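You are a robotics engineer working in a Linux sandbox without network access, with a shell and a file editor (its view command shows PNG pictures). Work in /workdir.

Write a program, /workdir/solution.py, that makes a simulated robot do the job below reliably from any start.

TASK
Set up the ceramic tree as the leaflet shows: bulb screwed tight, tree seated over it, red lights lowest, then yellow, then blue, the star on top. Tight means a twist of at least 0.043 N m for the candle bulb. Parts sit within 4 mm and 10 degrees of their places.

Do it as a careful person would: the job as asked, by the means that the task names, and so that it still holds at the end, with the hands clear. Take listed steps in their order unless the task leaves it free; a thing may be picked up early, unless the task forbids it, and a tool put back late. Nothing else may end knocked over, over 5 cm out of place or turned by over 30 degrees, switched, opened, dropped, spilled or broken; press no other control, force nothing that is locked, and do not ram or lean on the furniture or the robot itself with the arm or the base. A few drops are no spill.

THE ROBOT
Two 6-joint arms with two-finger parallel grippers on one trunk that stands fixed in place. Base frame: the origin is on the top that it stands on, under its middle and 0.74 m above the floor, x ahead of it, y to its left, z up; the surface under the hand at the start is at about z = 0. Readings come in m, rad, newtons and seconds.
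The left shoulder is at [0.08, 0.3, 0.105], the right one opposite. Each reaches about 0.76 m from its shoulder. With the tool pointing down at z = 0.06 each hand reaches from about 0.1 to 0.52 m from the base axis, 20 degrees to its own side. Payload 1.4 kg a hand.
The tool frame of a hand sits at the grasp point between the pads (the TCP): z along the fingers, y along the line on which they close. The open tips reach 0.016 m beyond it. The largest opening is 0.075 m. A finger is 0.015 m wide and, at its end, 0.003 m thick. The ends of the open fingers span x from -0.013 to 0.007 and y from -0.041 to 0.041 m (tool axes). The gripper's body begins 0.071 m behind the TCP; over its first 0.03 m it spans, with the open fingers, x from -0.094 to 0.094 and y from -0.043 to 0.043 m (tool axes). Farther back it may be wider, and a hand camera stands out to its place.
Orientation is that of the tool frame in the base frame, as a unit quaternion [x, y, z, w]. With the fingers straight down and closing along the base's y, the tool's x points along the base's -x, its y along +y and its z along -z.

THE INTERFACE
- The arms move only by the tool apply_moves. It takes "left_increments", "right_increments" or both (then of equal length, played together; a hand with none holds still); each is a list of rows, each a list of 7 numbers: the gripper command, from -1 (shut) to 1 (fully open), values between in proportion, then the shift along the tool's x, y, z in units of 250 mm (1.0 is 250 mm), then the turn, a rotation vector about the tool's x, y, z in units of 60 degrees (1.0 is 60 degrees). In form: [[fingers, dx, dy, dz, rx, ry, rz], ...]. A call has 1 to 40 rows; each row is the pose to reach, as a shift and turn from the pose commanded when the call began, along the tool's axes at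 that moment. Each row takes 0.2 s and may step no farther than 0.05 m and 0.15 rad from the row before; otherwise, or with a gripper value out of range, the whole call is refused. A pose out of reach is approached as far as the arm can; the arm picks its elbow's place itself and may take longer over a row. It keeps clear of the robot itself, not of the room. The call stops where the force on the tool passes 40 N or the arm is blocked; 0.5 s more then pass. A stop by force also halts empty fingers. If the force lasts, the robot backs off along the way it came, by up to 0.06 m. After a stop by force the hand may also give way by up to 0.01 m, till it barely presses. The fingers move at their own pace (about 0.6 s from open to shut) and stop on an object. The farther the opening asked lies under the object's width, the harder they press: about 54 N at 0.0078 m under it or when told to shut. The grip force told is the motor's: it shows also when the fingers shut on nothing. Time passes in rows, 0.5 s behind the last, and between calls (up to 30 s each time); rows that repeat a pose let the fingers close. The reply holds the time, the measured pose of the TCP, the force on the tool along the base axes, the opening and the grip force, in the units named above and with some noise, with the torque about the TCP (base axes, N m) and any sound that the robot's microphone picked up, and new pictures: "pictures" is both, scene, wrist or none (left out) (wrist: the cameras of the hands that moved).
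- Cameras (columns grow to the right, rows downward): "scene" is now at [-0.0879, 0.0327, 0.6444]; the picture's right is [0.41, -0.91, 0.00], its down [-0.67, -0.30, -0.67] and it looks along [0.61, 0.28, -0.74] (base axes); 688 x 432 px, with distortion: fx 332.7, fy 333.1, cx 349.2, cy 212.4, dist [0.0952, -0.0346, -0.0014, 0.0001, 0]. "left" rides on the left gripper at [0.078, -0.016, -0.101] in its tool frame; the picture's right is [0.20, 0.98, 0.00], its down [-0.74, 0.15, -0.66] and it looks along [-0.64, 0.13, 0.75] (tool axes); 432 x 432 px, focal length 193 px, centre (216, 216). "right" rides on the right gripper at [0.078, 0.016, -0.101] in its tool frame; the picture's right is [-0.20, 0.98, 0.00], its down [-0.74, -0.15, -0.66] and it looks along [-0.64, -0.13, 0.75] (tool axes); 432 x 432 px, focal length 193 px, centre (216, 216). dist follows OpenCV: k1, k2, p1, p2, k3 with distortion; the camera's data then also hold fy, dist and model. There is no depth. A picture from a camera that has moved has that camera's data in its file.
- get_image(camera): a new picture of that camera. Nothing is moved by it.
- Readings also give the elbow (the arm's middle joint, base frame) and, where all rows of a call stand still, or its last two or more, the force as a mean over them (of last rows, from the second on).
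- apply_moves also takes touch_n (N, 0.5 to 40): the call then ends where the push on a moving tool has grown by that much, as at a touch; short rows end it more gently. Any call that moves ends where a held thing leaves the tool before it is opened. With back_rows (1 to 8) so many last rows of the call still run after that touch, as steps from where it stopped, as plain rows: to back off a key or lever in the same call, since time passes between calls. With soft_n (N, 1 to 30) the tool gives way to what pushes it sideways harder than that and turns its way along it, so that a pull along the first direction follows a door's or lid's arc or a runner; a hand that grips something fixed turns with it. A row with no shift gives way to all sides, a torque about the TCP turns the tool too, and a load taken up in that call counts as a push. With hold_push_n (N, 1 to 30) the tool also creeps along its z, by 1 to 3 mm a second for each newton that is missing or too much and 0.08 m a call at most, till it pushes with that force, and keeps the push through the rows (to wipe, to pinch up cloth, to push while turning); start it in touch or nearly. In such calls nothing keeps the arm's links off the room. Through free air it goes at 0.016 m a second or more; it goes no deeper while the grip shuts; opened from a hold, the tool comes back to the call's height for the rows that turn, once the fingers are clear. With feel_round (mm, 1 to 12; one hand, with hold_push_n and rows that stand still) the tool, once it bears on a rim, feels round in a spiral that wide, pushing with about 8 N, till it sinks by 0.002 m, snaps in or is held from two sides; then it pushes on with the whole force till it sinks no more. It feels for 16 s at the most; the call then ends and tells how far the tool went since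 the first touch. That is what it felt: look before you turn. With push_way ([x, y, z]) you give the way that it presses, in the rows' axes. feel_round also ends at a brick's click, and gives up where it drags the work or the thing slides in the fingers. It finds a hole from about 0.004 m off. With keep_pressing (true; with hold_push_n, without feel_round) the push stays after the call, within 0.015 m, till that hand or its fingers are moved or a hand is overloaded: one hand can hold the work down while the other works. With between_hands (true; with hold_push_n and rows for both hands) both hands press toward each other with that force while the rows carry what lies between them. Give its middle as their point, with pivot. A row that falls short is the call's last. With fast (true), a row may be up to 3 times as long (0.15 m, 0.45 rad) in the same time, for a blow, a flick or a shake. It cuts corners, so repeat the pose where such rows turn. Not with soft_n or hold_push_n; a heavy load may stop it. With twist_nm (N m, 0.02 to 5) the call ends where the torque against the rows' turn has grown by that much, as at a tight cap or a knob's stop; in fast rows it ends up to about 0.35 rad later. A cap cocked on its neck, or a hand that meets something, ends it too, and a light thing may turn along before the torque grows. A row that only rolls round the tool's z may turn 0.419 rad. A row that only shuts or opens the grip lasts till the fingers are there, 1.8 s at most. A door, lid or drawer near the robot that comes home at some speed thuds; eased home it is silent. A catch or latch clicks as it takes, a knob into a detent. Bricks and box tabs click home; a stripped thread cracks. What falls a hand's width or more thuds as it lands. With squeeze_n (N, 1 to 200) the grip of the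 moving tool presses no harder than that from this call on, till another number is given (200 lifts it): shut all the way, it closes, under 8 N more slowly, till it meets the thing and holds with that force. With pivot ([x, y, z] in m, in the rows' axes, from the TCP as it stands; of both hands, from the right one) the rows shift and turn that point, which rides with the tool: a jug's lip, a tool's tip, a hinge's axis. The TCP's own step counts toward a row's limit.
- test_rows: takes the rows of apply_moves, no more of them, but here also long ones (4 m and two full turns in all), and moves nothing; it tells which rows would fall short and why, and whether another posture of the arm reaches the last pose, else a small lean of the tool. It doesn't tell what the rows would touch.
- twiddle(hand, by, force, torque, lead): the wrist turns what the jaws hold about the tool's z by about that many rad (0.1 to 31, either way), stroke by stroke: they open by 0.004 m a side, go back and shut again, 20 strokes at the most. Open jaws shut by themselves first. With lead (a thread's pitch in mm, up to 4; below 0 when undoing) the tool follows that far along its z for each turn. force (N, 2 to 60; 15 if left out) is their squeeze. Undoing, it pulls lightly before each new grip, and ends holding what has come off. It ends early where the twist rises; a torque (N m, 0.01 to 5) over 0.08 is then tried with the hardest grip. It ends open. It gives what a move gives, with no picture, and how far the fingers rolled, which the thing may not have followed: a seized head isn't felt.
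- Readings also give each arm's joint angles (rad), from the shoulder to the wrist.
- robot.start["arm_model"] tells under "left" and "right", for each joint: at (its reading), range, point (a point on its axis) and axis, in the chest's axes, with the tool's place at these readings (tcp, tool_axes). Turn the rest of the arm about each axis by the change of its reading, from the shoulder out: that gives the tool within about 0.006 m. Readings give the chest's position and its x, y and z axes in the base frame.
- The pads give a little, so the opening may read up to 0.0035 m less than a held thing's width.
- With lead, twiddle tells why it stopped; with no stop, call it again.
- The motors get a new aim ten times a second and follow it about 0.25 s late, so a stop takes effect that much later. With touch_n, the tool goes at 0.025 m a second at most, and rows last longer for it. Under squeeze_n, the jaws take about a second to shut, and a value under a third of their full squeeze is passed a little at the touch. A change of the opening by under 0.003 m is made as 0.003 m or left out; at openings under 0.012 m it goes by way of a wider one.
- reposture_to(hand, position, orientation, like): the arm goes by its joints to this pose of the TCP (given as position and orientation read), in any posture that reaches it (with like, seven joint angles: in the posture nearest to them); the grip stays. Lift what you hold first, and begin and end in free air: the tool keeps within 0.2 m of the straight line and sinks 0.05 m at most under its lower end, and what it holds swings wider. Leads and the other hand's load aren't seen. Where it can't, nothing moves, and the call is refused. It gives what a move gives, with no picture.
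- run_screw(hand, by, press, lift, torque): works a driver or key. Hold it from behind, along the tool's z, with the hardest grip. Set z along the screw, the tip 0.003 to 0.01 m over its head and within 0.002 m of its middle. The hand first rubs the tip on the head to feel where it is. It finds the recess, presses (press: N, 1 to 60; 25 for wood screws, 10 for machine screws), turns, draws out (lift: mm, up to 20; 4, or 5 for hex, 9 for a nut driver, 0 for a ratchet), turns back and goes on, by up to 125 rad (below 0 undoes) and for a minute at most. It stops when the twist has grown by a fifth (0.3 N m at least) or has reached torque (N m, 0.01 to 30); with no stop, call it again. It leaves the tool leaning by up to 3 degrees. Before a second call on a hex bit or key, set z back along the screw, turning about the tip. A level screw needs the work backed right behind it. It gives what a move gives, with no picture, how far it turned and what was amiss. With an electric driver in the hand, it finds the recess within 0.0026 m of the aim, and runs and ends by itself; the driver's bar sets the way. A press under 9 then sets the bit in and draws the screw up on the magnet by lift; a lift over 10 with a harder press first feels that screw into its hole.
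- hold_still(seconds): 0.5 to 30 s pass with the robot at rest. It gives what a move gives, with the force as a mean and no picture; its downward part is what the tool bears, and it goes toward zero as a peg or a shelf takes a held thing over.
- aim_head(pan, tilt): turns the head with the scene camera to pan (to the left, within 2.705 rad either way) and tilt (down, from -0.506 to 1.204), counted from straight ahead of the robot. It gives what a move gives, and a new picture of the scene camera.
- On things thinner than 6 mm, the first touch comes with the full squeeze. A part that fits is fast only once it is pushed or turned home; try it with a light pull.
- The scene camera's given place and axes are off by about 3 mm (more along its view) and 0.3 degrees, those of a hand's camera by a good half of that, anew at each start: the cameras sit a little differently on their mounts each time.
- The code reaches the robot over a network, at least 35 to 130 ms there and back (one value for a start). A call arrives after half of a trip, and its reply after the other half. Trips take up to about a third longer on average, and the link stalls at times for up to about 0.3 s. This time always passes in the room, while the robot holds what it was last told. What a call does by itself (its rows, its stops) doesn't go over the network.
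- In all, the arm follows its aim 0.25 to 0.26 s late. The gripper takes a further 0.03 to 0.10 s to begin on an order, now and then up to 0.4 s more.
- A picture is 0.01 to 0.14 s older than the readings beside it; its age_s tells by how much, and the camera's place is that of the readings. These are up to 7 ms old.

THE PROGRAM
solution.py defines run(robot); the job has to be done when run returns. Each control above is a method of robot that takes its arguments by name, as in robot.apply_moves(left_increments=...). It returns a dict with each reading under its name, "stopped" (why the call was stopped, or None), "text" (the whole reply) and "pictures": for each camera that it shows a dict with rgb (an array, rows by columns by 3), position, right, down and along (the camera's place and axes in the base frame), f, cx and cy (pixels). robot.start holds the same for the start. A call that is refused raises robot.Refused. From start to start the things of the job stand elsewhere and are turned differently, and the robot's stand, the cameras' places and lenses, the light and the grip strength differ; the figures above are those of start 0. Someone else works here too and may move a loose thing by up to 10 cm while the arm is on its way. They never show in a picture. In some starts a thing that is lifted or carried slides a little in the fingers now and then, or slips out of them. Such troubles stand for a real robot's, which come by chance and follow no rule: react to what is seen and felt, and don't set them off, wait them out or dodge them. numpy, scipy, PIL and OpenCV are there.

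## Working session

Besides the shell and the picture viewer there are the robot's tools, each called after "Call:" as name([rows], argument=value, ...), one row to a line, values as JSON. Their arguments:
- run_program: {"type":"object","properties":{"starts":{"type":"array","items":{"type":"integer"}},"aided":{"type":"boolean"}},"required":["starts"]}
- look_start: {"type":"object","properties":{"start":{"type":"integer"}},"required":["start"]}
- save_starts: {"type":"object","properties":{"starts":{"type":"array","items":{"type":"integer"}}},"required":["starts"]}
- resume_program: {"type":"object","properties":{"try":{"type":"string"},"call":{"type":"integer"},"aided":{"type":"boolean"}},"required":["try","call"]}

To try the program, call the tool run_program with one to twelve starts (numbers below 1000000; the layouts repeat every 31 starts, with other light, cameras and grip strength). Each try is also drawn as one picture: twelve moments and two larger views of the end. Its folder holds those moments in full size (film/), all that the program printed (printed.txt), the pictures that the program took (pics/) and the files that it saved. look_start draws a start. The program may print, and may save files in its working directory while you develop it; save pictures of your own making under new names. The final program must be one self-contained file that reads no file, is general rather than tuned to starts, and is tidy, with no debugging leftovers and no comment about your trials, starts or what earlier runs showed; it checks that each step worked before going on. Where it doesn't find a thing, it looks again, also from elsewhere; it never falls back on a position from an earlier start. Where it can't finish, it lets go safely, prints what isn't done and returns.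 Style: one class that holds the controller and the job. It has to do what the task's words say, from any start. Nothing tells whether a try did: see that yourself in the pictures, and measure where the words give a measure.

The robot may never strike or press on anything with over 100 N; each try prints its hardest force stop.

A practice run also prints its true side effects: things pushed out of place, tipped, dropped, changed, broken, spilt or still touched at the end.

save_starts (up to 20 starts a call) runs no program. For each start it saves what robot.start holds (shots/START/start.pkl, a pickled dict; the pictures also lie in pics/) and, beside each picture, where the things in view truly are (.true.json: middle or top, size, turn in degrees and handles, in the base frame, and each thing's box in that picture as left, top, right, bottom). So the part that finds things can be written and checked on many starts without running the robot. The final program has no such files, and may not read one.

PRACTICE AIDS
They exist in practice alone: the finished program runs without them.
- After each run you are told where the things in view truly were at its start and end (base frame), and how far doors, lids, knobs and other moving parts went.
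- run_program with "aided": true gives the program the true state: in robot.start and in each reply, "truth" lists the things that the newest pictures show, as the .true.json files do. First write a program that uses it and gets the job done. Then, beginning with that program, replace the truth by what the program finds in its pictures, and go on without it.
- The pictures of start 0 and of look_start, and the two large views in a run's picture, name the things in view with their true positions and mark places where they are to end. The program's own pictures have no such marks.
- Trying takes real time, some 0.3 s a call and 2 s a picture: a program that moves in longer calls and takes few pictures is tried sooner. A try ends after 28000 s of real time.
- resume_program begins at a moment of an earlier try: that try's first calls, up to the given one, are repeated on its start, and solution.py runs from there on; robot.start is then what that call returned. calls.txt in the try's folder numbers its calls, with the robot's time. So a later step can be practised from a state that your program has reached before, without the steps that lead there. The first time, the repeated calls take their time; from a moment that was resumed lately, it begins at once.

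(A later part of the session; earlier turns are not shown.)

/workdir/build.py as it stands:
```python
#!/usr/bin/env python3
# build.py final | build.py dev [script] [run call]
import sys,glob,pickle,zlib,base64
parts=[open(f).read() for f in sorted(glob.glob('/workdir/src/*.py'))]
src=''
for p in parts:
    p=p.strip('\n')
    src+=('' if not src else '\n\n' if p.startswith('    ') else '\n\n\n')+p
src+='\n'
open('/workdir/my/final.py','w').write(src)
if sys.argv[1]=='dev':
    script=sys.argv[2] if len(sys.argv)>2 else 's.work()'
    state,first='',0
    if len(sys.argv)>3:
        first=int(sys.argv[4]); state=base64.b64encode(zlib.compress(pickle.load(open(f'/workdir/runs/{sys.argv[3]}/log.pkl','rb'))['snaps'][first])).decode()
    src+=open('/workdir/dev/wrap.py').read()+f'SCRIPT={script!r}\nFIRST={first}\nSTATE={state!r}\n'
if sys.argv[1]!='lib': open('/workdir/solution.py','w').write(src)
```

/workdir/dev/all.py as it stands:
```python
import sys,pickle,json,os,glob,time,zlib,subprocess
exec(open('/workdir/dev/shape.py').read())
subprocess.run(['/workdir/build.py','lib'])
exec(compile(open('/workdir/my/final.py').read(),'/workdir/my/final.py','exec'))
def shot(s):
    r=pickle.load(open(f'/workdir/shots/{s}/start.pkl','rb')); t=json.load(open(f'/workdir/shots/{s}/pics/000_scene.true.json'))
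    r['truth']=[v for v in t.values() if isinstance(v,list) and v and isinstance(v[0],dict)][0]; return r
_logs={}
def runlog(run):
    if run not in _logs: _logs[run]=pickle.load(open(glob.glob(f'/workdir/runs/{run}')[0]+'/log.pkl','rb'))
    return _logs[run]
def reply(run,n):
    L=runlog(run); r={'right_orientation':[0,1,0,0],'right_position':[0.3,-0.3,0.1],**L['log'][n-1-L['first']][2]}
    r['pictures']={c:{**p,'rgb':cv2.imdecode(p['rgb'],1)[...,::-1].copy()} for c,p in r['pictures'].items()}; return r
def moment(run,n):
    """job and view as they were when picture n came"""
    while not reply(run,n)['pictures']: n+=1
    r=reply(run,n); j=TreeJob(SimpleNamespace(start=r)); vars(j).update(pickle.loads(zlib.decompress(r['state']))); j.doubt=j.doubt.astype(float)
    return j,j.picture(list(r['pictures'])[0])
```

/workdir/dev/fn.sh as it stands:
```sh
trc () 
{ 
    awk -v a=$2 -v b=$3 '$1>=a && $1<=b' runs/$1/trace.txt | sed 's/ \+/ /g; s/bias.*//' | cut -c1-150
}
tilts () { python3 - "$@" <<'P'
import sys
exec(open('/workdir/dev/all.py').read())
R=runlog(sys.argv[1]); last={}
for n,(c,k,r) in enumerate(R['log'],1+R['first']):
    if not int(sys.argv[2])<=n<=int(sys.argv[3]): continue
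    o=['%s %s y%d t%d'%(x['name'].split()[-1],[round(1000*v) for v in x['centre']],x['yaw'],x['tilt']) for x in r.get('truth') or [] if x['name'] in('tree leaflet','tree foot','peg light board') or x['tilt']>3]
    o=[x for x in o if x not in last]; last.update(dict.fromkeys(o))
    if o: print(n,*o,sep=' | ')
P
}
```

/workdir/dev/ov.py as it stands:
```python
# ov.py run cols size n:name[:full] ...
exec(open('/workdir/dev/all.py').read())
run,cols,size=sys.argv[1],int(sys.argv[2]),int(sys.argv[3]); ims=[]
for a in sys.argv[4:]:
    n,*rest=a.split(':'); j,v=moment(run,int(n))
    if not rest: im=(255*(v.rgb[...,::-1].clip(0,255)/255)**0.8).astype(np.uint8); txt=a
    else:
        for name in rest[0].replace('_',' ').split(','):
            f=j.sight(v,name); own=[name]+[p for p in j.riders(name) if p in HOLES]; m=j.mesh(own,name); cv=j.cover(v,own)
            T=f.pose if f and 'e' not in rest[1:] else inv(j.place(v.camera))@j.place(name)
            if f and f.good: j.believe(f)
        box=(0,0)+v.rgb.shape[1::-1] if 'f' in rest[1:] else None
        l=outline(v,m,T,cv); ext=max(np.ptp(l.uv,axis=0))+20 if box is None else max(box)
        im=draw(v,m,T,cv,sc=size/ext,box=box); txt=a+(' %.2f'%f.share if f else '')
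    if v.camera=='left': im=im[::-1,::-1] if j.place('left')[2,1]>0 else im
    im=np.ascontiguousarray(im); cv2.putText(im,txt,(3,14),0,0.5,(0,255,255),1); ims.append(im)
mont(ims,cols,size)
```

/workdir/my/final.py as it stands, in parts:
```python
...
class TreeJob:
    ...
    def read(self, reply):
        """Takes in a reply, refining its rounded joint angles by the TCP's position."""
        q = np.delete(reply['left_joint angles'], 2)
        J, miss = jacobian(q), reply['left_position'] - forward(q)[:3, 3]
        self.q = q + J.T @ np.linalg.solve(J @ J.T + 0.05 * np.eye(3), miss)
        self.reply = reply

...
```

Call:
run_program(starts=[50,81,112], aided=true)

```text
start 50: the program ran to its end; ended at 72 s after 28 calls; force stops 0; side effects: none; picture: runs/030_start50/film.png
truly, at the start (base frame, m): tree foot middle [0.592, 0.029, 0.027], turned -178.0 degrees; glazed tree middle [0.764, 0.024, 0.094], turned 177.0 degrees; peg light middle [0.313, 0.165, 0.022], turned -130.0 degrees; peg light middle [0.329, 0.111, 0.022], turned -129.0 degrees; peg light middle [0.346, 0.056, 0.022], turned -133.0 degrees; peg light middle [0.256, 0.059, 0.022], turned -114.0 degrees; peg light middle [0.38, 0.125, 0.025], turned -127.0 degrees; peg light middle [0.289, 0.128, 0.026], turned -126.0 degrees; peg light middle [0.31, 0.075, 0.022], turned -130.0 degrees; peg light middle [0.327, 0.021, 0.022], turned -138.0 degrees; peg light middle [0.348, 0.146, 0.022], turned -130.0 degrees; peg light middle [0.365, 0.091, 0.022], turned -130.0 degrees; peg light middle [0.272, 0.093, 0.024], turned -129.0 degrees; peg light middle [0.291, 0.04, 0.022], turned -129.0 degrees; tree star middle [0.302, -0.016, 0.035], turned -125.0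 degrees; candle bulb middle [0.243, 0.015, 0.029], turned -128.0 degrees
truly, at the end (base frame, m): tree foot middle [0.592, 0.029, 0.027], turned -178.0 degrees; glazed tree middle [0.764, 0.024, 0.094], turned 177.0 degrees; peg light middle [0.313, 0.165, 0.022], turned -130.0 degrees; peg light middle [0.329, 0.111, 0.022], turned -129.0 degrees; peg light middle [0.346, 0.056, 0.022], turned -133.0 degrees; peg light middle [0.256, 0.059, 0.022], turned -114.0 degrees; peg light middle [0.38, 0.125, 0.025], turned -127.0 degrees; peg light middle [0.289, 0.128, 0.026], turned -126.0 degrees; peg light middle [0.31, 0.075, 0.022], turned -130.0 degrees; peg light middle [0.327, 0.021, 0.022], turned -138.0 degrees; peg light middle [0.348, 0.146, 0.022], turned -130.0 degrees; peg light middle [0.365, 0.091, 0.022], turned -130.0 degrees; peg light middle [0.276, 0.094, 0.022], turned -129.0 degrees; peg light middle [0.291, 0.04, 0.022], turned -129.0 degrees; tree star middle [0.302, -0.016, 0.035], turned -125.0 degrees; candle bulb middle [0.243, 0.015, 0.029], turned -128.0 degrees

calls 28 pics 14 cpu 15

start 81: the program ran to its end; ended at 66 s after 26 calls; force stops 0; side effects: none; picture: runs/030_start81/film.png
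truly, at the start (base frame, m): tree foot middle [0.592, 0.029, 0.027], turned -178.0 degrees; glazed tree middle [0.764, 0.024, 0.094], turned 177.0 degrees; peg light middle [0.313, 0.165, 0.022], turned -130.0 degrees; peg light middle [0.329, 0.111, 0.022], turned -129.0 degrees; peg light middle [0.346, 0.056, 0.022], turned -133.0 degrees; peg light middle [0.256, 0.059, 0.022], turned -114.0 degrees; peg light middle [0.38, 0.125, 0.025], turned -127.0 degrees; peg light middle [0.289, 0.128, 0.026], turned -126.0 degrees; peg light middle [0.31, 0.075, 0.022], turned -130.0 degrees; peg light middle [0.327, 0.021, 0.022], turned -138.0 degrees; peg light middle [0.348, 0.146, 0.022], turned -130.0 degrees; peg light middle [0.365, 0.091, 0.022], turned -130.0 degrees; peg light middle [0.272, 0.093, 0.024], turned -129.0 degrees; peg light middle [0.291, 0.04, 0.022], turned -129.0 degrees; tree star middle [0.302, -0.016, 0.035], turned -125.0 degrees; candle bulb middle [0.243, 0.015, 0.029], turned -128.0 degrees
truly, at the end (base frame, m): tree foot middle [0.592, 0.029, 0.027], turned -178.0 degrees; glazed tree middle [0.764, 0.024, 0.094], turned 177.0 degrees; peg light middle [0.313, 0.165, 0.022], turned -130.0 degrees; peg light middle [0.329, 0.111, 0.022], turned -129.0 degrees; peg light middle [0.346, 0.056, 0.022], turned -133.0 degrees; peg light middle [0.256, 0.059, 0.022], turned -114.0 degrees; peg light middle [0.38, 0.125, 0.025], turned -127.0 degrees; peg light middle [0.289, 0.128, 0.026], turned -126.0 degrees; peg light middle [0.31, 0.075, 0.022], turned -130.0 degrees; peg light middle [0.327, 0.021, 0.022], turned -138.0 degrees; peg light middle [0.348, 0.146, 0.022], turned -130.0 degrees; peg light middle [0.365, 0.091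, 0.022], turned -130.0 degrees; peg light middle [0.276, 0.094, 0.022], turned -129.0 degrees; peg light middle [0.291, 0.04, 0.022], turned -129.0 degrees; tree star middle [0.302, -0.016, 0.035], turned -125.0 degrees; candle bulb middle [0.243, 0.015, 0.029], turned -127.0 degrees

calls 26 pics 12 cpu 10

start 112: the program ran to its end; ended at 68 s after 26 calls; force stops 0; side effects: none; picture: runs/030_start112/film.png
truly, at the start (base frame, m): tree foot middle [0.592, 0.029, 0.027], turned -178.0 degrees; glazed tree middle [0.764, 0.024, 0.094], turned 177.0 degrees; peg light middle [0.313, 0.165, 0.022], turned -130.0 degrees; peg light middle [0.329, 0.111, 0.022], turned -129.0 degrees; peg light middle [0.346, 0.056, 0.022], turned -133.0 degrees; peg light middle [0.256, 0.059, 0.022], turned -114.0 degrees; peg light middle [0.38, 0.125, 0.025], turned -127.0 degrees; peg light middle [0.289, 0.128, 0.026], turned -126.0 degrees; peg light middle [0.31, 0.075, 0.022], turned -130.0 degrees; peg light middle [0.327, 0.021, 0.022], turned -138.0 degrees; peg light middle [0.348, 0.146, 0.022], turned -130.0 degrees; peg light middle [0.365, 0.091, 0.022], turned -130.0 degrees; peg light middle [0.272, 0.093, 0.024], turned -129.0 degrees; peg light middle [0.291, 0.04, 0.022], turned -129.0 degrees; tree star middle [0.302, -0.016, 0.035], turned -125.0 degrees; candle bulb middle [0.243, 0.015, 0.029], turned -128.0 degrees
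truly, at the end (base frame, m): tree foot middle [0.592, 0.029, 0.027], turned -178.0 degrees; glazed tree middle [0.764, 0.024, 0.094], turned 177.0 degrees; peg light middle [0.312, 0.165, 0.022], turned -130.0 degrees; peg light middle [0.328, 0.111, 0.022], turned -128.0 degrees; peg light middle [0.345, 0.056, 0.022], turned -133.0 degrees; peg light middle [0.255, 0.059, 0.022], turned -114.0 degrees; peg light middle [0.378, 0.125, 0.025], turned -127.0 degrees; peg light middle [0.288, 0.127, 0.026], turned -126.0 degrees; peg light middle [0.309, 0.075, 0.022], turned -129.0 degrees; peg light middle [0.326, 0.021, 0.022], turned -138.0 degrees; peg light middle [0.347, 0.146, 0.022], turned -130.0 degrees; peg light middle [0.364, 0.091, 0.022], turned -130.0 degrees; peg light middle [0.275, 0.094, 0.022], turned -129.0 degrees; peg light middle [0.291, 0.04, 0.022], turned -129.0 degrees; tree star middle [0.301, -0.016, 0.035], turned -124.0 degrees; candle bulb middle [0.243, 0.015, 0.029], turned -127.0 degrees

calls 26 pics 12 cpu 13
```

```bash
cd /workdir; . dev/fn.sh; for s in 50 81 112; do echo == $s; tilts 030_start$s 7 40; grep "saw leaflet" runs/030_start$s/trace.txt | sed 's/saw.* at//; s/err//; s/ \+/ /g' | tr '\n' ';'; echo; done
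```

```text
== 50
7 | foot [592, 29, 27] y-178 t0 | light [380, 125, 25] y-127 t21 | light [289, 128, 26] y-126 t27 | light [272, 93, 24] y-129 t15
13 | light [380, 125, 25] y-127 t20
2 [481.7 31. 8.8] yaw-92 ;3 [483.3 33.5 9.9] yaw-92 ;4 [484.3 34.3 10.9] yaw-92 ;10 [496.6 46.9 -2.2] yaw-108 ;14 [481.3 2.2 5.7] yaw-107 ;16 [464.6 -44.7 18.5] yaw-105 ;18 [452.5 -95.7 21.1] yaw-103 ;20 [ 444.2 -143. 21.2] yaw-101 ;22 [ 427. -188.9 18.2] yaw-98 ;25 [ 430.5 -190.8 -4.8] yaw-99 ;26 [ 430.4 -187.9 -6.3] yaw-99 ;27 [ 432. -187.9 -6.2] yaw-99 ;
== 81
7 | foot [592, 29, 27] y-178 t0 | light [380, 125, 25] y-127 t21 | light [289, 128, 26] y-126 t27 | light [272, 93, 24] y-129 t15
13 | light [380, 125, 25] y-127 t20
2 [494.4 33.6 3.8] yaw-92 ;3 [492.7 31.2 7.4] yaw-92 ;4 [492.6 31.1 10.4] yaw-92 ;10 [502.3 46.3 0.4] yaw-109 ;14 [488. 5.5 8.5] yaw-107 ;16 [470. -42.7 21.6] yaw-104 ;18 [456. -94.1 23. ] yaw-103 ;20 [ 438.7 -138.6 17.8] yaw-99 ;22 [ 424.8 -189.6 18.4] yaw-99 ;25 [ 424.3 -194.3 10.6] yaw-99 ;
== 112
7 | foot [592, 29, 27] y-178 t0 | light [380, 125, 25] y-127 t21 | light [289, 128, 26] y-126 t27 | light [272, 93, 24] y-129 t15
13 | light [380, 125, 25] y-127 t20
17 | light [379, 125, 25] y-127 t20 | light [288, 127, 26] y-126 t27
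19 | light [378, 126, 25] y-127 t20
22 | light [378, 125, 25] y-127 t20
2 [483.6 29.8 5.1] yaw-92 ;3 [485.7 31.2 7.8] yaw-92 ;4 [486. 32. 8.] yaw-92 ;10 [496.6 47.5 2.2] yaw-109 ;14 [473.6 -2.7 13.9] yaw-109 ;16 [456.9 -49. 18.1] yaw-107 ;18 [442.7 -94.2 18. ] yaw-106 ;20 [ 422.9 -135.7 12.8] yaw-102 ;22 [ 402.7 -188.1 8. ] yaw-101 ;25 [ 402.2 -188.4 8.1] yaw-101 ;
```

```bash
cd /workdir; ./build.py dev
```

```text
(no output)
```

Call:
run_program(starts=[50,81,112], aided=true)

```text
start 50: the program ran to its end; ended at 2234 s after 1251 calls; force stops 0; side effects: none; picture: runs/031_start50/film.png
truly, at the start (base frame, m): tree foot middle [0.592, 0.029, 0.027], turned -178.0 degrees; glazed tree middle [0.764, 0.024, 0.094], turned 177.0 degrees; peg light middle [0.313, 0.165, 0.022], turned -130.0 degrees; peg light middle [0.329, 0.111, 0.022], turned -129.0 degrees; peg light middle [0.346, 0.056, 0.022], turned -133.0 degrees; peg light middle [0.256, 0.059, 0.022], turned -114.0 degrees; peg light middle [0.38, 0.125, 0.025], turned -127.0 degrees; peg light middle [0.289, 0.128, 0.026], turned -126.0 degrees; peg light middle [0.31, 0.075, 0.022], turned -130.0 degrees; peg light middle [0.327, 0.021, 0.022], turned -138.0 degrees; peg light middle [0.348, 0.146, 0.022], turned -130.0 degrees; peg light middle [0.365, 0.091, 0.022], turned -130.0 degrees; peg light middle [0.272, 0.093, 0.024], turned -129.0 degrees; peg light middle [0.291, 0.04, 0.022], turned -129.0 degrees; tree star middle [0.302, -0.016, 0.035], turned -125.0 degrees; candle bulb middle [0.243, 0.015, 0.029], turned -128.0 degrees
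truly, at the end (base frame, m): tree foot middle [0.501, 0.153, 0.027], turned -15.0 degrees; glazed tree middle [0.501, 0.153, 0.122], turned -17.0 degrees; peg light middle [0.466, 0.22, 0.056], turned -152.0 degrees; peg light middle [0.434, 0.118, 0.056], turned 24.0 degrees; peg light middle [0.483, 0.095, 0.101], turned 73.0 degrees; peg light middle [0.519, 0.211, 0.101], turned 147.0 degrees; peg light middle [0.347, 0.147, 0.022], turned -130.0 degrees; peg light middle [0.363, 0.092, 0.022], turned -130.0 degrees; peg light middle [0.274, 0.095, 0.022], turned -129.0 degrees; peg light middle [0.29, 0.042, 0.022], turned -129.0 degrees; tree star middle [0.3, -0.015, 0.035], turned -125.0 degrees; tree leaflet middle [0.425, -0.185, 0.133], turned -98.0 degrees; peg light board middle [0.307, 0.072, 0.008], turned -118.0 degrees
480 close_in Setback: the yellow light 1 stands otherwise than expected.
488 close_in Setback: the yellow light 2 stands otherwise than expected.
612 close_in Setback: the yellow light 2 stands otherwise than expected.
751 set_light Setback: no empty cup comes within reach.
882 set_light Setback: no empty cup comes within reach.
1004 set_light Setback: no empty cup comes within reach.
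1127 set_light Setback: no empty cup comes within reach.
1250 set_light Setback: no empty cup comes within reach.
Not done: yellow light 2, blue light 1, blue light 2, blue light 3, blue light 4, star, last look, leaflet.

calls 1251 pics 369 cpu 135

start 81: the program ran to its end; ended at 1945 s after 1056 calls; force stops 4, the hardest at 40 N; side effects: none; picture: runs/031_start81/film.png
truly, at the start (base frame, m): tree foot middle [0.592, 0.029, 0.027], turned -178.0 degrees; glazed tree middle [0.764, 0.024, 0.094], turned 177.0 degrees; peg light middle [0.313, 0.165, 0.022], turned -130.0 degrees; peg light middle [0.329, 0.111, 0.022], turned -129.0 degrees; peg light middle [0.346, 0.056, 0.022], turned -133.0 degrees; peg light middle [0.256, 0.059, 0.022], turned -114.0 degrees; peg light middle [0.38, 0.125, 0.025], turned -127.0 degrees; peg light middle [0.289, 0.128, 0.026], turned -126.0 degrees; peg light middle [0.31, 0.075, 0.022], turned -130.0 degrees; peg light middle [0.327, 0.021, 0.022], turned -138.0 degrees; peg light middle [0.348, 0.146, 0.022], turned -130.0 degrees; peg light middle [0.365, 0.091, 0.022], turned -130.0 degrees; peg light middle [0.272, 0.093, 0.024], turned -129.0 degrees; peg light middle [0.291, 0.04, 0.022], turned -129.0 degrees; tree star middle [0.302, -0.016, 0.035], turned -125.0 degrees; candle bulb middle [0.243, 0.015, 0.029], turned -128.0 degrees
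truly, at the end (base frame, m): tree foot middle [0.694, 0.111, 0.027], turned 12.0 degrees; glazed tree middle [0.695, 0.11, 0.122], turned 12.0 degrees; peg light middle [0.636, 0.098, 0.101], turned -97.0 degrees; tree star middle [0.695, 0.111, 0.234], turned 16.0 degrees; peg light board middle [0.302, 0.074, 0.008], turned -117.0 degrees; tree leaflet middle [0.498, 0.031, 0.133], turned -97.0 degrees
64 close_in Setback: a pose is out of reach.
564 close_in Setback: the yellow light 2 stands otherwise than expected.
636 close_in Setback: the yellow light 2 stands otherwise than expected.
916 drag Setback: the arm stopped: stopped in row 12 (left hand): the force on the tool passed its limit at 40 N (the readings are from after the stop); the commanded pose is now the measured one.
943 drag Setback: the arm stopped: stopped in row 14 (left hand): the force on the tool passed its limit at 40 N (the readings are from after the stop); the commanded pose is now the measured one.
966 drag Setback: the arm stopped: stopped in row 4 (left hand): the force on the tool passed its limit at 40 N (the readings are from after the stop); the commanded pose is now the measured one.
993 drag Setback: the arm stopped: stopped in row 4 (left hand): the force on the tool passed its limit at 40 N (the readings are from after the stop); the commanded pose is now the measured one.
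The tree is set up.
916 TEXT ['stopped in row 12 (left hand): the force on the tool passed its limit at 40 N (the readings are from after the stop); the commanded pose is now the measured one']
943 TEXT ['stopped in row 14 (left hand): the force on the tool passed its limit at 40 N (the readings are from after the stop); the commanded pose is now the measured one']
966 TEXT ['stopped in row 4 (left hand): the force on the tool passed its limit at 40 N (the readings are from after the stop); the commanded pose is now the measured one']
993 TEXT ['stopped in row 4 (left hand): the force on the tool passed its limit at 40 N (the readings are from after the stop); the commanded pose is now the measured one']
calls 1056 pics 322 cpu 116

start 112: the program ran to its end; ended at 2223 s after 1220 calls; force stops 0; side effects: none; picture: runs/031_start112/film.png
truly, at the start (base frame, m): tree foot middle [0.592, 0.029, 0.027], turned -178.0 degrees; glazed tree middle [0.764, 0.024, 0.094], turned 177.0 degrees; peg light middle [0.313, 0.165, 0.022], turned -130.0 degrees; peg light middle [0.329, 0.111, 0.022], turned -129.0 degrees; peg light middle [0.346, 0.056, 0.022], turned -133.0 degrees; peg light middle [0.256, 0.059, 0.022], turned -114.0 degrees; peg light middle [0.38, 0.125, 0.025], turned -127.0 degrees; peg light middle [0.289, 0.128, 0.026], turned -126.0 degrees; peg light middle [0.31, 0.075, 0.022], turned -130.0 degrees; peg light middle [0.327, 0.021, 0.022], turned -138.0 degrees; peg light middle [0.348, 0.146, 0.022], turned -130.0 degrees; peg light middle [0.365, 0.091, 0.022], turned -130.0 degrees; peg light middle [0.272, 0.093, 0.024], turned -129.0 degrees; peg light middle [0.291, 0.04, 0.022], turned -129.0 degrees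; tree star middle [0.302, -0.016, 0.035], turned -125.0 degrees; candle bulb middle [0.243, 0.015, 0.029], turned -128.0 degrees
truly, at the end (base frame, m): tree foot middle [0.414, 0.154, 0.027], turned 68.0 degrees; glazed tree middle [0.414, 0.154, 0.122], turned 67.0 degrees; peg light middle [0.386, 0.224, 0.056], turned -178.0 degrees; peg light middle [0.344, 0.127, 0.056], turned -65.0 degrees; peg light middle [0.441, 0.084, 0.056], turned 66.0 degrees; peg light middle [0.437, 0.209, 0.101], turned 33.0 degrees; peg light middle [0.256, 0.1, 0.026], turned -132.0 degrees; peg light middle [0.39, 0.099, 0.101], turned -28.0 degrees; peg light middle [0.469, 0.13, 0.101], turned 85.0 degrees; peg light middle [0.316, 0.111, 0.022], turned -136.0 degrees; peg light middle [0.327, 0.056, 0.022], turned -135.0 degrees; peg light middle [0.238, 0.067, 0.022], turned -135.0 degrees; peg light middle [0.249, 0.012, 0.022], turned -135.0 degrees; tree star middle [0.252, -0.045, 0.035], turned -130.0 degrees; tree leaflet middle [0.415, -0.192, 0.133], turned -99.0 degrees; peg light board middle [0.268, 0.041, 0.008], turned -124.0 degrees
196 travel Setback: the tree has moved.
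454 close_in Setback: the yellow light 1 stands otherwise than expected.
498 close_in Setback: the yellow light 2 stands otherwise than expected.
547 close_in Setback: the yellow light 1 stands otherwise than expected.
600 close_in Setback: the yellow light 2 stands otherwise than expected.
729 set_light Setback: no empty cup comes within reach.
855 set_light Setback: no empty cup comes within reach.
980 set_light Setback: no empty cup comes within reach.
1101 set_light Setback: no empty cup comes within reach.
1219 set_light Setback: no empty cup comes within reach.
Not done: yellow light 2, blue light 1, blue light 2, blue light 3, blue light 4, star, last look, leaflet.

calls 1220 pics 363 cpu 138
```

```bash
cd /workdir; . dev/fn.sh; trc 031_start81 905 917; trc 031_start81 1008 1056 | grep -v "sight" | cut -c1-125; python3 - <<'E'
exec(open('/workdir/dev/all.py').read())
L=runlog('031_start81')['log']
for n in list(range(912,918))+list(range(941,944))+list(range(1012,1022)):
    r=L[n-1][2]; print(n,r['left_contact_force'],r['left_position'],r['left_grip_width'],np.round(r['q'],2))
E
```

```text
905 move 2 by [ 9. -2. -19.6] err [-0.6 -0.9 2. ] 
906 move 2 by [ 8. -2.4 -18.4] err [ 0.8 -0.6 1. ] 
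907 move 4 by [ 1.4 -0.6 1.6] err [-1. -0.5 -0.1] 
908 saw tree sh 0.59 n 711 sur 0.8 [ 1. 0.8 -0.3 0. -0.1 -0.2] at [504.2 158.6 27.9] err [ 3.5 -3.3 -0.5] 0 0.2 0
909 move 6 by [ 9.3 -6.2 -27. ] err [-0.5 1. -2.5] 
910 saw tree sh 0.60 n 632 sur 1.3 [ 0.2 0.4 -0. -0.2 0.1 0.1] at [504.1 158.5 27.9] err [ 3.4 -3.4 -0.5] 0 0.2 0
911 move 6 by [ 6.6 -2.5 -20.4] err [-0.3 1.4 -1.3] 
912 move 4 by [-0.2 1.5 -1.3] err [1.4 0.7 1.1] 
913 move 4 by [1.4 0.8 1.1] err [-0.2 0.7 0.1] 
914 saw tree sh 0.58 n 542 sur 0.7 [-0.1 -0.4 -0. -0.1 0.1 0.2] at [504.1 158.5 27.9] err [ 3.4 -3.4 -0.5] 0 0.2 0
914 > shut cup t=1676
915 > drag tree t=1678
916 TEXT ['stopped in row 12 (left hand): the force on the tool passed its limit at 40 N (the readings are from after the stop); the commanded pose is
916 SETBACK drag the arm stopped: stopped in row 12 (left hand): the force on the tool passed its limit at 40 N (the readings are from after the stop)
916 > recover t=1680
916 > let_go t=1680
917 move 3 by [0. 0. 0.] err [-0. 0.6 0.1] 
1008 saw tree sh 0.55 n 764 sur 0.7 [-0. 0.5 0.1 0.2 -0.1 -0.1] at [631.6 122.9 28. ] err [ 3.2 -3.4 -0.4] 0 0.3 0
1009 move 6 by [ 10.2 -5.3 -27. ] err [-0.5 -0. -2.2] 
1010 saw tree sh 0.58 n 643 sur 1.1 [-0.1 0.9 -0.2 -0.1 -0. 0.1] at [631.6 122.8 27.9] err [ 3.3 -3.4 -0.5] 0 0.3 0
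1011 move 6 by [ 6.4 -4.3 -20.3] err [ 0.1 -1. 1.9] 
1012 move 4 by [ 0.1 -0.9 1.8] err [-0.5 -0. 1. ] 
1013 saw tree sh 0.57 n 519 sur 0.6 [ 0. 0.5 -0.1 -0. 0. -0.1] at [631.6 122.8 27.9] err [ 3.3 -3.5 -0.5] 0 0.3 0
1013 > shut cup t=1844
1014 > drag tree t=1845
1015 move 13 by [ 39.9 -2. -27.7] err [ 10.1 3. -24.5] 
1016 saw tree sh 0.55 n 502 sur 1.4 [ 2.4 -0. -1. -0. 0.4 -1.2] at [659.3 116.8 27.8] err [ 4.3 -1.6 -0.6] 0 0.6 0
1017 move 13 by [ 37.4 2.9 -25.1] err [ 5.9 7.3 -24.2] 
1018 saw tree sh 0.56 n 499 sur 0.6 [ 1. 0.4 -0.5 0.1 -0. -0.7] at [690. 111.7 27.7] err [ 4.9 0.5 -0.7] 1 0.6 0
1019 move 9 by [ 6.7 8.1 -24.3] err [ 6.8 7.6 -23.6] 
1020 saw tree sh 0.56 n 504 sur 0.8 [-0.2 0.1 -0.6 0.1 0.1 -0. ] at [690. 112.1 27.6] err [ 4.7 1.1 -0.9] 1 0.8 0
1021 move 9 by [ 6.7 7.7 -23.9] err [ 5.9 7.4 -23.8] 
1022 saw tree sh 0.57 n 503 sur 0.5 [-0.2 0.1 -0.5 -0.1 -0. 0.1] at [690.9 112.4 27.5] err [ 4.6 1.3 -1. ] 1 0.8 0
1023 move 9 by [ 5.8 7.4 -23.8] err [ 2. 7.6 -23.4] 
1024 saw tree sh 0.57 n 491 sur 0.8 [ 0.1 0.3 -0.7 -0. -0. -0.3] at [694.7 111.9 27.3] err [ 4.4 0.8 -1.1] 0 0.8 0
1025 move 8 by [ 2.1 7.9 -23.6] err [ 0.9 7.7 -23. ] 
1026 saw tree sh 0.56 n 501 sur 1.2 [-0.1 0.1 -1. -0.1 -0.1 0. ] at [695.9 112. 27. ] err [ 4.7 0.9 -1.4] 0 0.7 0
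1027 move 8 by [ 0.8 7.8 -23.3] err [ 0.8 7.7 -22.9] 
1028 saw tree sh 0.56 n 506 sur 1.0 [-0.2 0.1 -0.8 -0.1 -0.1 0.1] at [696. 112.1 26.8] err [ 4.8 0.9 -1.6] 0 0.7 0
1029 move 8 by [ 0.7 7.7 -23.1] err [ -4.1 8.5 -22.8] 
1030 saw tree sh 0.54 n 516 sur 0.6 [-0.2 -0.1 -0.5 -0. -0. 0.1] at [700.9 111.4 26.6] err [ 4.7 1.3 -1.8] 1 0.7 0
1031 move 8 by [ -4.2 8.4 -22.8] err [ -4.2 8.3 -22.5] 
1032 saw tree sh 0.55 n 518 sur 0.9 [-0.3 0.3 -0.6 0.1 0.1 -0.1] at [701.1 111.3 26.4] err [ 4.6 1.3 -2. ] 0 0.9 0
1033 move 8 by [ -4.4 8.5 -22.5] err [ -4.3 8.6 -22.2] 
1034 saw tree sh 0.56 n 519 sur 1.0 [-0. 0.2 -0.8 -0. -0.2 -0.1] at [701. 111.1 26.2] err [ 4.7 1.1 -2.2] 0 0.8 0
1034 > let_go t=1882
1035 move 3 by [0. 0. 0.] err [ 0.7 3. -4.2] 
1037 move 12 by [-17.5 9.7 44.8] err [-0.8 1.6 1.9] 
1038 saw tree sh 0.56 n 721 sur 1.6 [ 1.2 3.2 1.8 0.1 0.1 -0.3] at [700.6 107.9 28.1] err [ 5.6 -2.1 -0.3] 0 0.0 0
1038 > inspect t=1890
1038 > travel t=1890
1039 move 19 by [-342.7 118.6 107.5] err [2. 4.1 2.3] 
1041 saw tree sh 0.79 n 492 sur 1.2 [-0.1 0.9 -1.5 -0.1 0. -0.2] at [699.6 107.1 28.1] err [ 4.6 -2.9 -0.3] 0 0.1 0
1041 saw tree sh 0.68 n 195 sur 0.7 [ 0.1 -0.1 -1.7 -0.1 -0.1 0.1] at [699.6 107.1 28.1] err [ 4.6 -2.9 -0.3] 0 0.1 0
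1041 shows scene red light 1 0 0.00
1041 shows left red light 1 0 0.00
1041 shows scene red light 2 23 0.90
1041 shows left red light 2 19 0.57
1041 shows scene red light 3 0 0.00
1041 shows left red light 3 0 0.00
1041 shows scene red light 4 25 0.65
1041 shows left red light 4 0 0.00
1041 shows scene yellow light 1 24 0.62
1041 shows left yellow light 1 23 0.67
1041 shows scene yellow light 2 0 0.00
1041 shows left yellow light 2 0 0.00
1041 shows scene yellow light 3 24 0.56
1041 shows left yellow light 3 1 0.30
1041 shows scene yellow light 4 24 0.59
1041 shows left yellow light 4 0 0.00
1041 shows scene blue light 1 7 0.33
1041 shows left blue light 1 0 0.00
1041 shows scene blue light 2 27 0.81
1041 shows left blue light 2 0 0.00
1041 shows scene blue light 3 14 0.52
1041 shows left blue light 3 0 0.00
1041 shows scene blue light 4 27 0.75
1041 shows left blue light 4 22 0.76
1041 shows scene star 54 0.45
1041 shows left star 0 0.00
1041 > return_leaflet t=1896
1045 saw leaflet sh 0.83 n 500 sur 1.2 [11.2 3.8 0.3 0.3 0.2 0.7] at [ 434.9 -156.6 3. ] yaw-98 err [-3.9 -3. 2.9] 0 2.1 0
1047 saw leaflet sh 0.85 n 489 sur 0.5 [-0.2 5.3 -0.7 0. 0. -0.2] at [ 455.6 -109.7 3. ] yaw-99 err [-3.3 -3.2 2.9] 0 2.1 0
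1049 saw leaflet sh 0.86 n 484 sur 0.2 [ 1.8 1.4 -0.9 -0.1 -0. 0.3] at [472.3 -64.2 2.4] yaw-98 err [-2.3 -2.8 2.3] 0 2.0 0
1051 saw leaflet sh 0.85 n 489 sur 0.2 [ 0.9 -0.6 -0.5 -0.1 0.1 1.2] at [487.4 -17.6 1.9] yaw-97 err [-2. -2.5 1.8] 0 1.9 0
1053 saw leaflet sh 0.79 n 491 sur 0.2 [ 0.5 -1.1 -0.4 -0.1 0. 1. ] at [501.5 27.8 1.4] yaw-96 err [-0.7 -2.1 1.4] 0 1.8 0
1056 saw leaflet sh 0.89 n 491 sur 0.2 [ 0.7 -0.4 0.9 0.4 -0.2 -0.2] at [501.1 27.2 2.2] yaw-96 err [-1.9 -3.2 2.1] 0 2.2 0
912 [0.6, 0.6, 0.9] [0.4265, 0.1961, 0.052] 0.0301 [ 0.2  -0.03  2.38 -0.07  1.35 -0.14]
913 [-0.1, 0.8, 0.2] [0.428, 0.1963, 0.053] 0.0301 [ 0.2  -0.03  2.38 -0.08  1.35 -0.14]
914 [-0.4, -0.1, 0.6] [0.428, 0.1963, 0.0529] 0.0301 [ 0.2  -0.03  2.38 -0.08  1.35 -0.14]
915 [0.2, 0.4, 0.3] [0.4281, 0.1968, 0.0527] 0.015 [ 0.2  -0.03  2.38 -0.08  1.36 -0.14]
916 [0.8, -1.6, 0.4] [0.4447, 0.1897, 0.0492] 0.015 [ 0.19  0.05  2.31 -0.07  1.31 -0.13]
917 [-3.5, 1.4, 3.4] [0.4447, 0.1892, 0.0491] 0.015 [ 0.19  0.05  2.31 -0.07  1.32 -0.13]
941 [-0.3, 0.4, -0.5] [0.4428, 0.1904, 0.0538] 0.0299 [ 0.21  0.02  2.32 -0.07  1.37 -0.13]
942 [0.2, -0.2, 0.3] [0.4433, 0.1903, 0.0543] 0.0147 [ 0.21  0.02  2.32 -0.07  1.36 -0.14]
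943 [0.1, 0.2, -0.1] [0.4684, 0.1853, 0.0541] 0.0138 [ 0.2   0.12  2.22 -0.08  1.34 -0.13]
1012 [-0.8, -0.3, -0.3] [0.5577, 0.1646, 0.0525] 0.0299 [ 0.21  0.44  1.79  0.05  1.37 -0.13]
1013 [-0.5, 0.3, -0.4] [0.5577, 0.1646, 0.0525] 0.0299 [ 0.21  0.44  1.79  0.05  1.37 -0.13]
1014 [-1.5, 0.6, 0.4] [0.5581, 0.1645, 0.0527] 0.015 [ 0.21  0.44  1.8   0.04  1.37 -0.13]
1015 [-14.6, 4.4, 10.4] [0.5876, 0.1595, 0.0497] 0.015 [ 0.2   0.55  1.63  0.1   1.34 -0.12]
1016 [-14.6, 3.4, 8.3] [0.5876, 0.1595, 0.0497] 0.015 [ 0.2   0.55  1.63  0.1   1.34 -0.12]
1017 [-13.9, 3.1, 9.5] [0.6193, 0.155, 0.0488] 0.015 [ 0.19  0.67  1.46  0.14  1.32 -0.13]
1018 [-14.6, 3.4, 9.2] [0.6193, 0.155, 0.0488] 0.015 [ 0.19  0.67  1.46  0.14  1.32 -0.13]
1019 [-18.8, 4.0, 11.3] [0.6194, 0.1555, 0.048] 0.015 [ 0.19  0.67  1.46  0.14  1.33 -0.13]
1020 [-14.1, 1.9, 9.9] [0.6195, 0.1555, 0.0482] 0.015 [ 0.19  0.67  1.46  0.14  1.33 -0.13]
1021 [-13.4, 2.4, 12.0] [0.6203, 0.1558, 0.0481] 0.015 [ 0.19  0.67  1.46  0.14  1.33 -0.13]
```

```bash
cd /workdir; . dev/fn.sh; for s in 50 81 112; do grep "saw yellow light [12].*SLACK\|saw yellow light 2" runs/031_start$s/trace.txt | sed 's/ \+/ /g' | cut -c1-150 | head -14; echo; done; python3 dev/ov.py 031_start81 3 400 913 1019 1056
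```

```text
480 saw yellow light 1 sh 0.78 n 56 sur 2.0 SLACK [-1.8 -0.5 3.1 10.2 12.1 -0.6] at [386.7 128.5 9.1] err [ 4.6 0.6 -0. ] 8 15.8 19
488 saw yellow light 2 sh 0.82 n 37 sur 3.1 SLACK [-1.3 3.4 0.7 -3.8 36.7 0.2] at [299.3 131.3 7.6] err [ 8.3 -6.6 -5.1] 7 36.2 26
612 saw yellow light 2 sh 0.94 n 39 sur 3.4 [ -1.5 -1. 2.8 19.3 -13.9 -0. ] at [297.3 130.3 9. ] err [ 2.3 -1.9 -2.5] 5 28.0 25

564 saw yellow light 2 sh 0.83 n 39 sur 2.2 SLACK [-1.1 4.8 -1.1 0.6 20.8 -0.2] at [297.5 127.5 6.9] err [ 7.5 -6.5 -3.7] 7 20.8 25
636 saw yellow light 2 sh 0.91 n 45 sur 2.8 [-0.6 -0.1 3.7 16. -1.4 0.2] at [296.1 126.6 9.4] err [ 2.6 -4.3 -1.5] 7 24.2 25
644 saw yellow light 2 sh 0.80 n 41 sur 1.8 [-1.5 2.4 -2.2 -2.1 -1.3 -0.1] at [296. 127. 9.7] err [ 2.6 -3.7 -1.3] 7 23.9 25
646 saw yellow light 2 sh 0.80 n 46 sur 2.8 [-2.4 4.4 -2.8 -4.9 -1.5 1. ] at [296.2 127.3 10.1] err [ 2.7 -3.6 -0.9] 8 24.2 25
651 saw yellow light 2 sh 0.82 n 56 sur 2.3 [-1. 0.2 0.2 -4.2 -1.4 0.2] at [296.1 127.6 10.4] err [ 2.6 -3.4 -0.5] 8 24.2 25
653 saw yellow light 2 sh 0.78 n 37 sur 1.6 [-0.3 1.3 -0.3 -2.6 -0.2 -0.1] at [296.1 127.7 10.7] err [ 1.6 -2.5 -0.3] 8 24.6 24
656 saw yellow light 2 sh 0.76 n 51 sur 1.8 [-1. 2.7 -0.9 -1.4 -0. -0.1] at [296.9 126.2 68.7] err [ 2.2 -2. 0.6] 9 25.3 24
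664 saw yellow light 2 sh 0.82 n 46 sur 3.2 [-0.6 3.6 -1.5 -2.1 -1.8 -0.1] at [494.1 219.4 106.5] err [ 3.2 -2.4 -0. ] 8 0.9 2
672 saw yellow light 2 sh 0.80 n 45 sur 1.8 [-1. 3.3 -1.6 -1.8 -1. -0.2] at [495.9 220. 96.6] err [ 3.9 -3. 0.1] 8 0.2 1
675 saw yellow light 2 sh 0.80 n 46 sur 1.5 [-1.1 3. -1.6 -1.9 -0.9 -0. ] at [495.5 219.4 97. ] err [ 3.5 -3.5 -0.5] 7 0.4 1
678 saw yellow light 2 sh 0.80 n 35 sur 1.2 [-1.1 2.7 -1.4 -1.3 -0.6 -0.1] at [496.4 220.3 91.6] err [ 4.2 -2.6 0.1] 7 0.6 1
681 saw yellow light 2 sh 0.77 n 44 sur 1.3 [-1. 2.7 -1.6 -1.3 -0.7 0.1] at [493.4 220.6 97.9] err [ 4.4 -3.3 -0.6] 7 0.1 1
685 saw yellow light 2 sh 0.82 n 33 sur 0.8 [-0.2 0.2 -0.2 2.4 1. -0.5] at [496.6 219.8 85.5] err [ 4.3 -3.2 0. ] 6 1.1 0
689 saw yellow light 2 sh 0.84 n 35 sur 1.5 [-1. 2.7 -3.6 -3.2 -0.2 -0.2] at [495.9 219.7 83.4] err [ 4.1 -3.6 -1.1] 6 1.4 0

454 saw yellow light 1 sh 0.74 n 44 sur 2.1 SLACK [-1.7 -0.1 3.8 9.3 14.7 0. ] at [384.4 127.5 9.6] err [ 2.3 -0.9 0.4] 11 16.8 19
498 saw yellow light 2 sh 0.82 n 38 sur 2.6 SLACK [-3. 1.3 0.3 0.3 23.9 -0.4] at [295.5 131.7 6.7] err [ 5.2 -3.1 -4.2] 8 23.9 26
547 saw yellow light 1 sh 0.87 n 54 sur 1.9 SLACK [ -1. -1.7 -1.1 -11.2 -19.9 0.5] at [384. 128.7 8.8] err [1.9 1.8 3.2] 11 4.0 0
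564 saw yellow light 1 sh 0.79 n 70 sur 2.6 SLACK [ 1.9 -3.3 1.4 6. -4.7 -1. ] at [379.2 127.5 60.1] err [-2.5 0.3 1.5] 7 6.4 6
600 saw yellow light 2 sh 0.89 n 38 sur 3.2 [-0.7 0.7 4.4 16.7 -0.6 -0.1] at [294.9 129.9 9.5] err [ 0.9 -2.6 -1.8] 8 26.6 25
```

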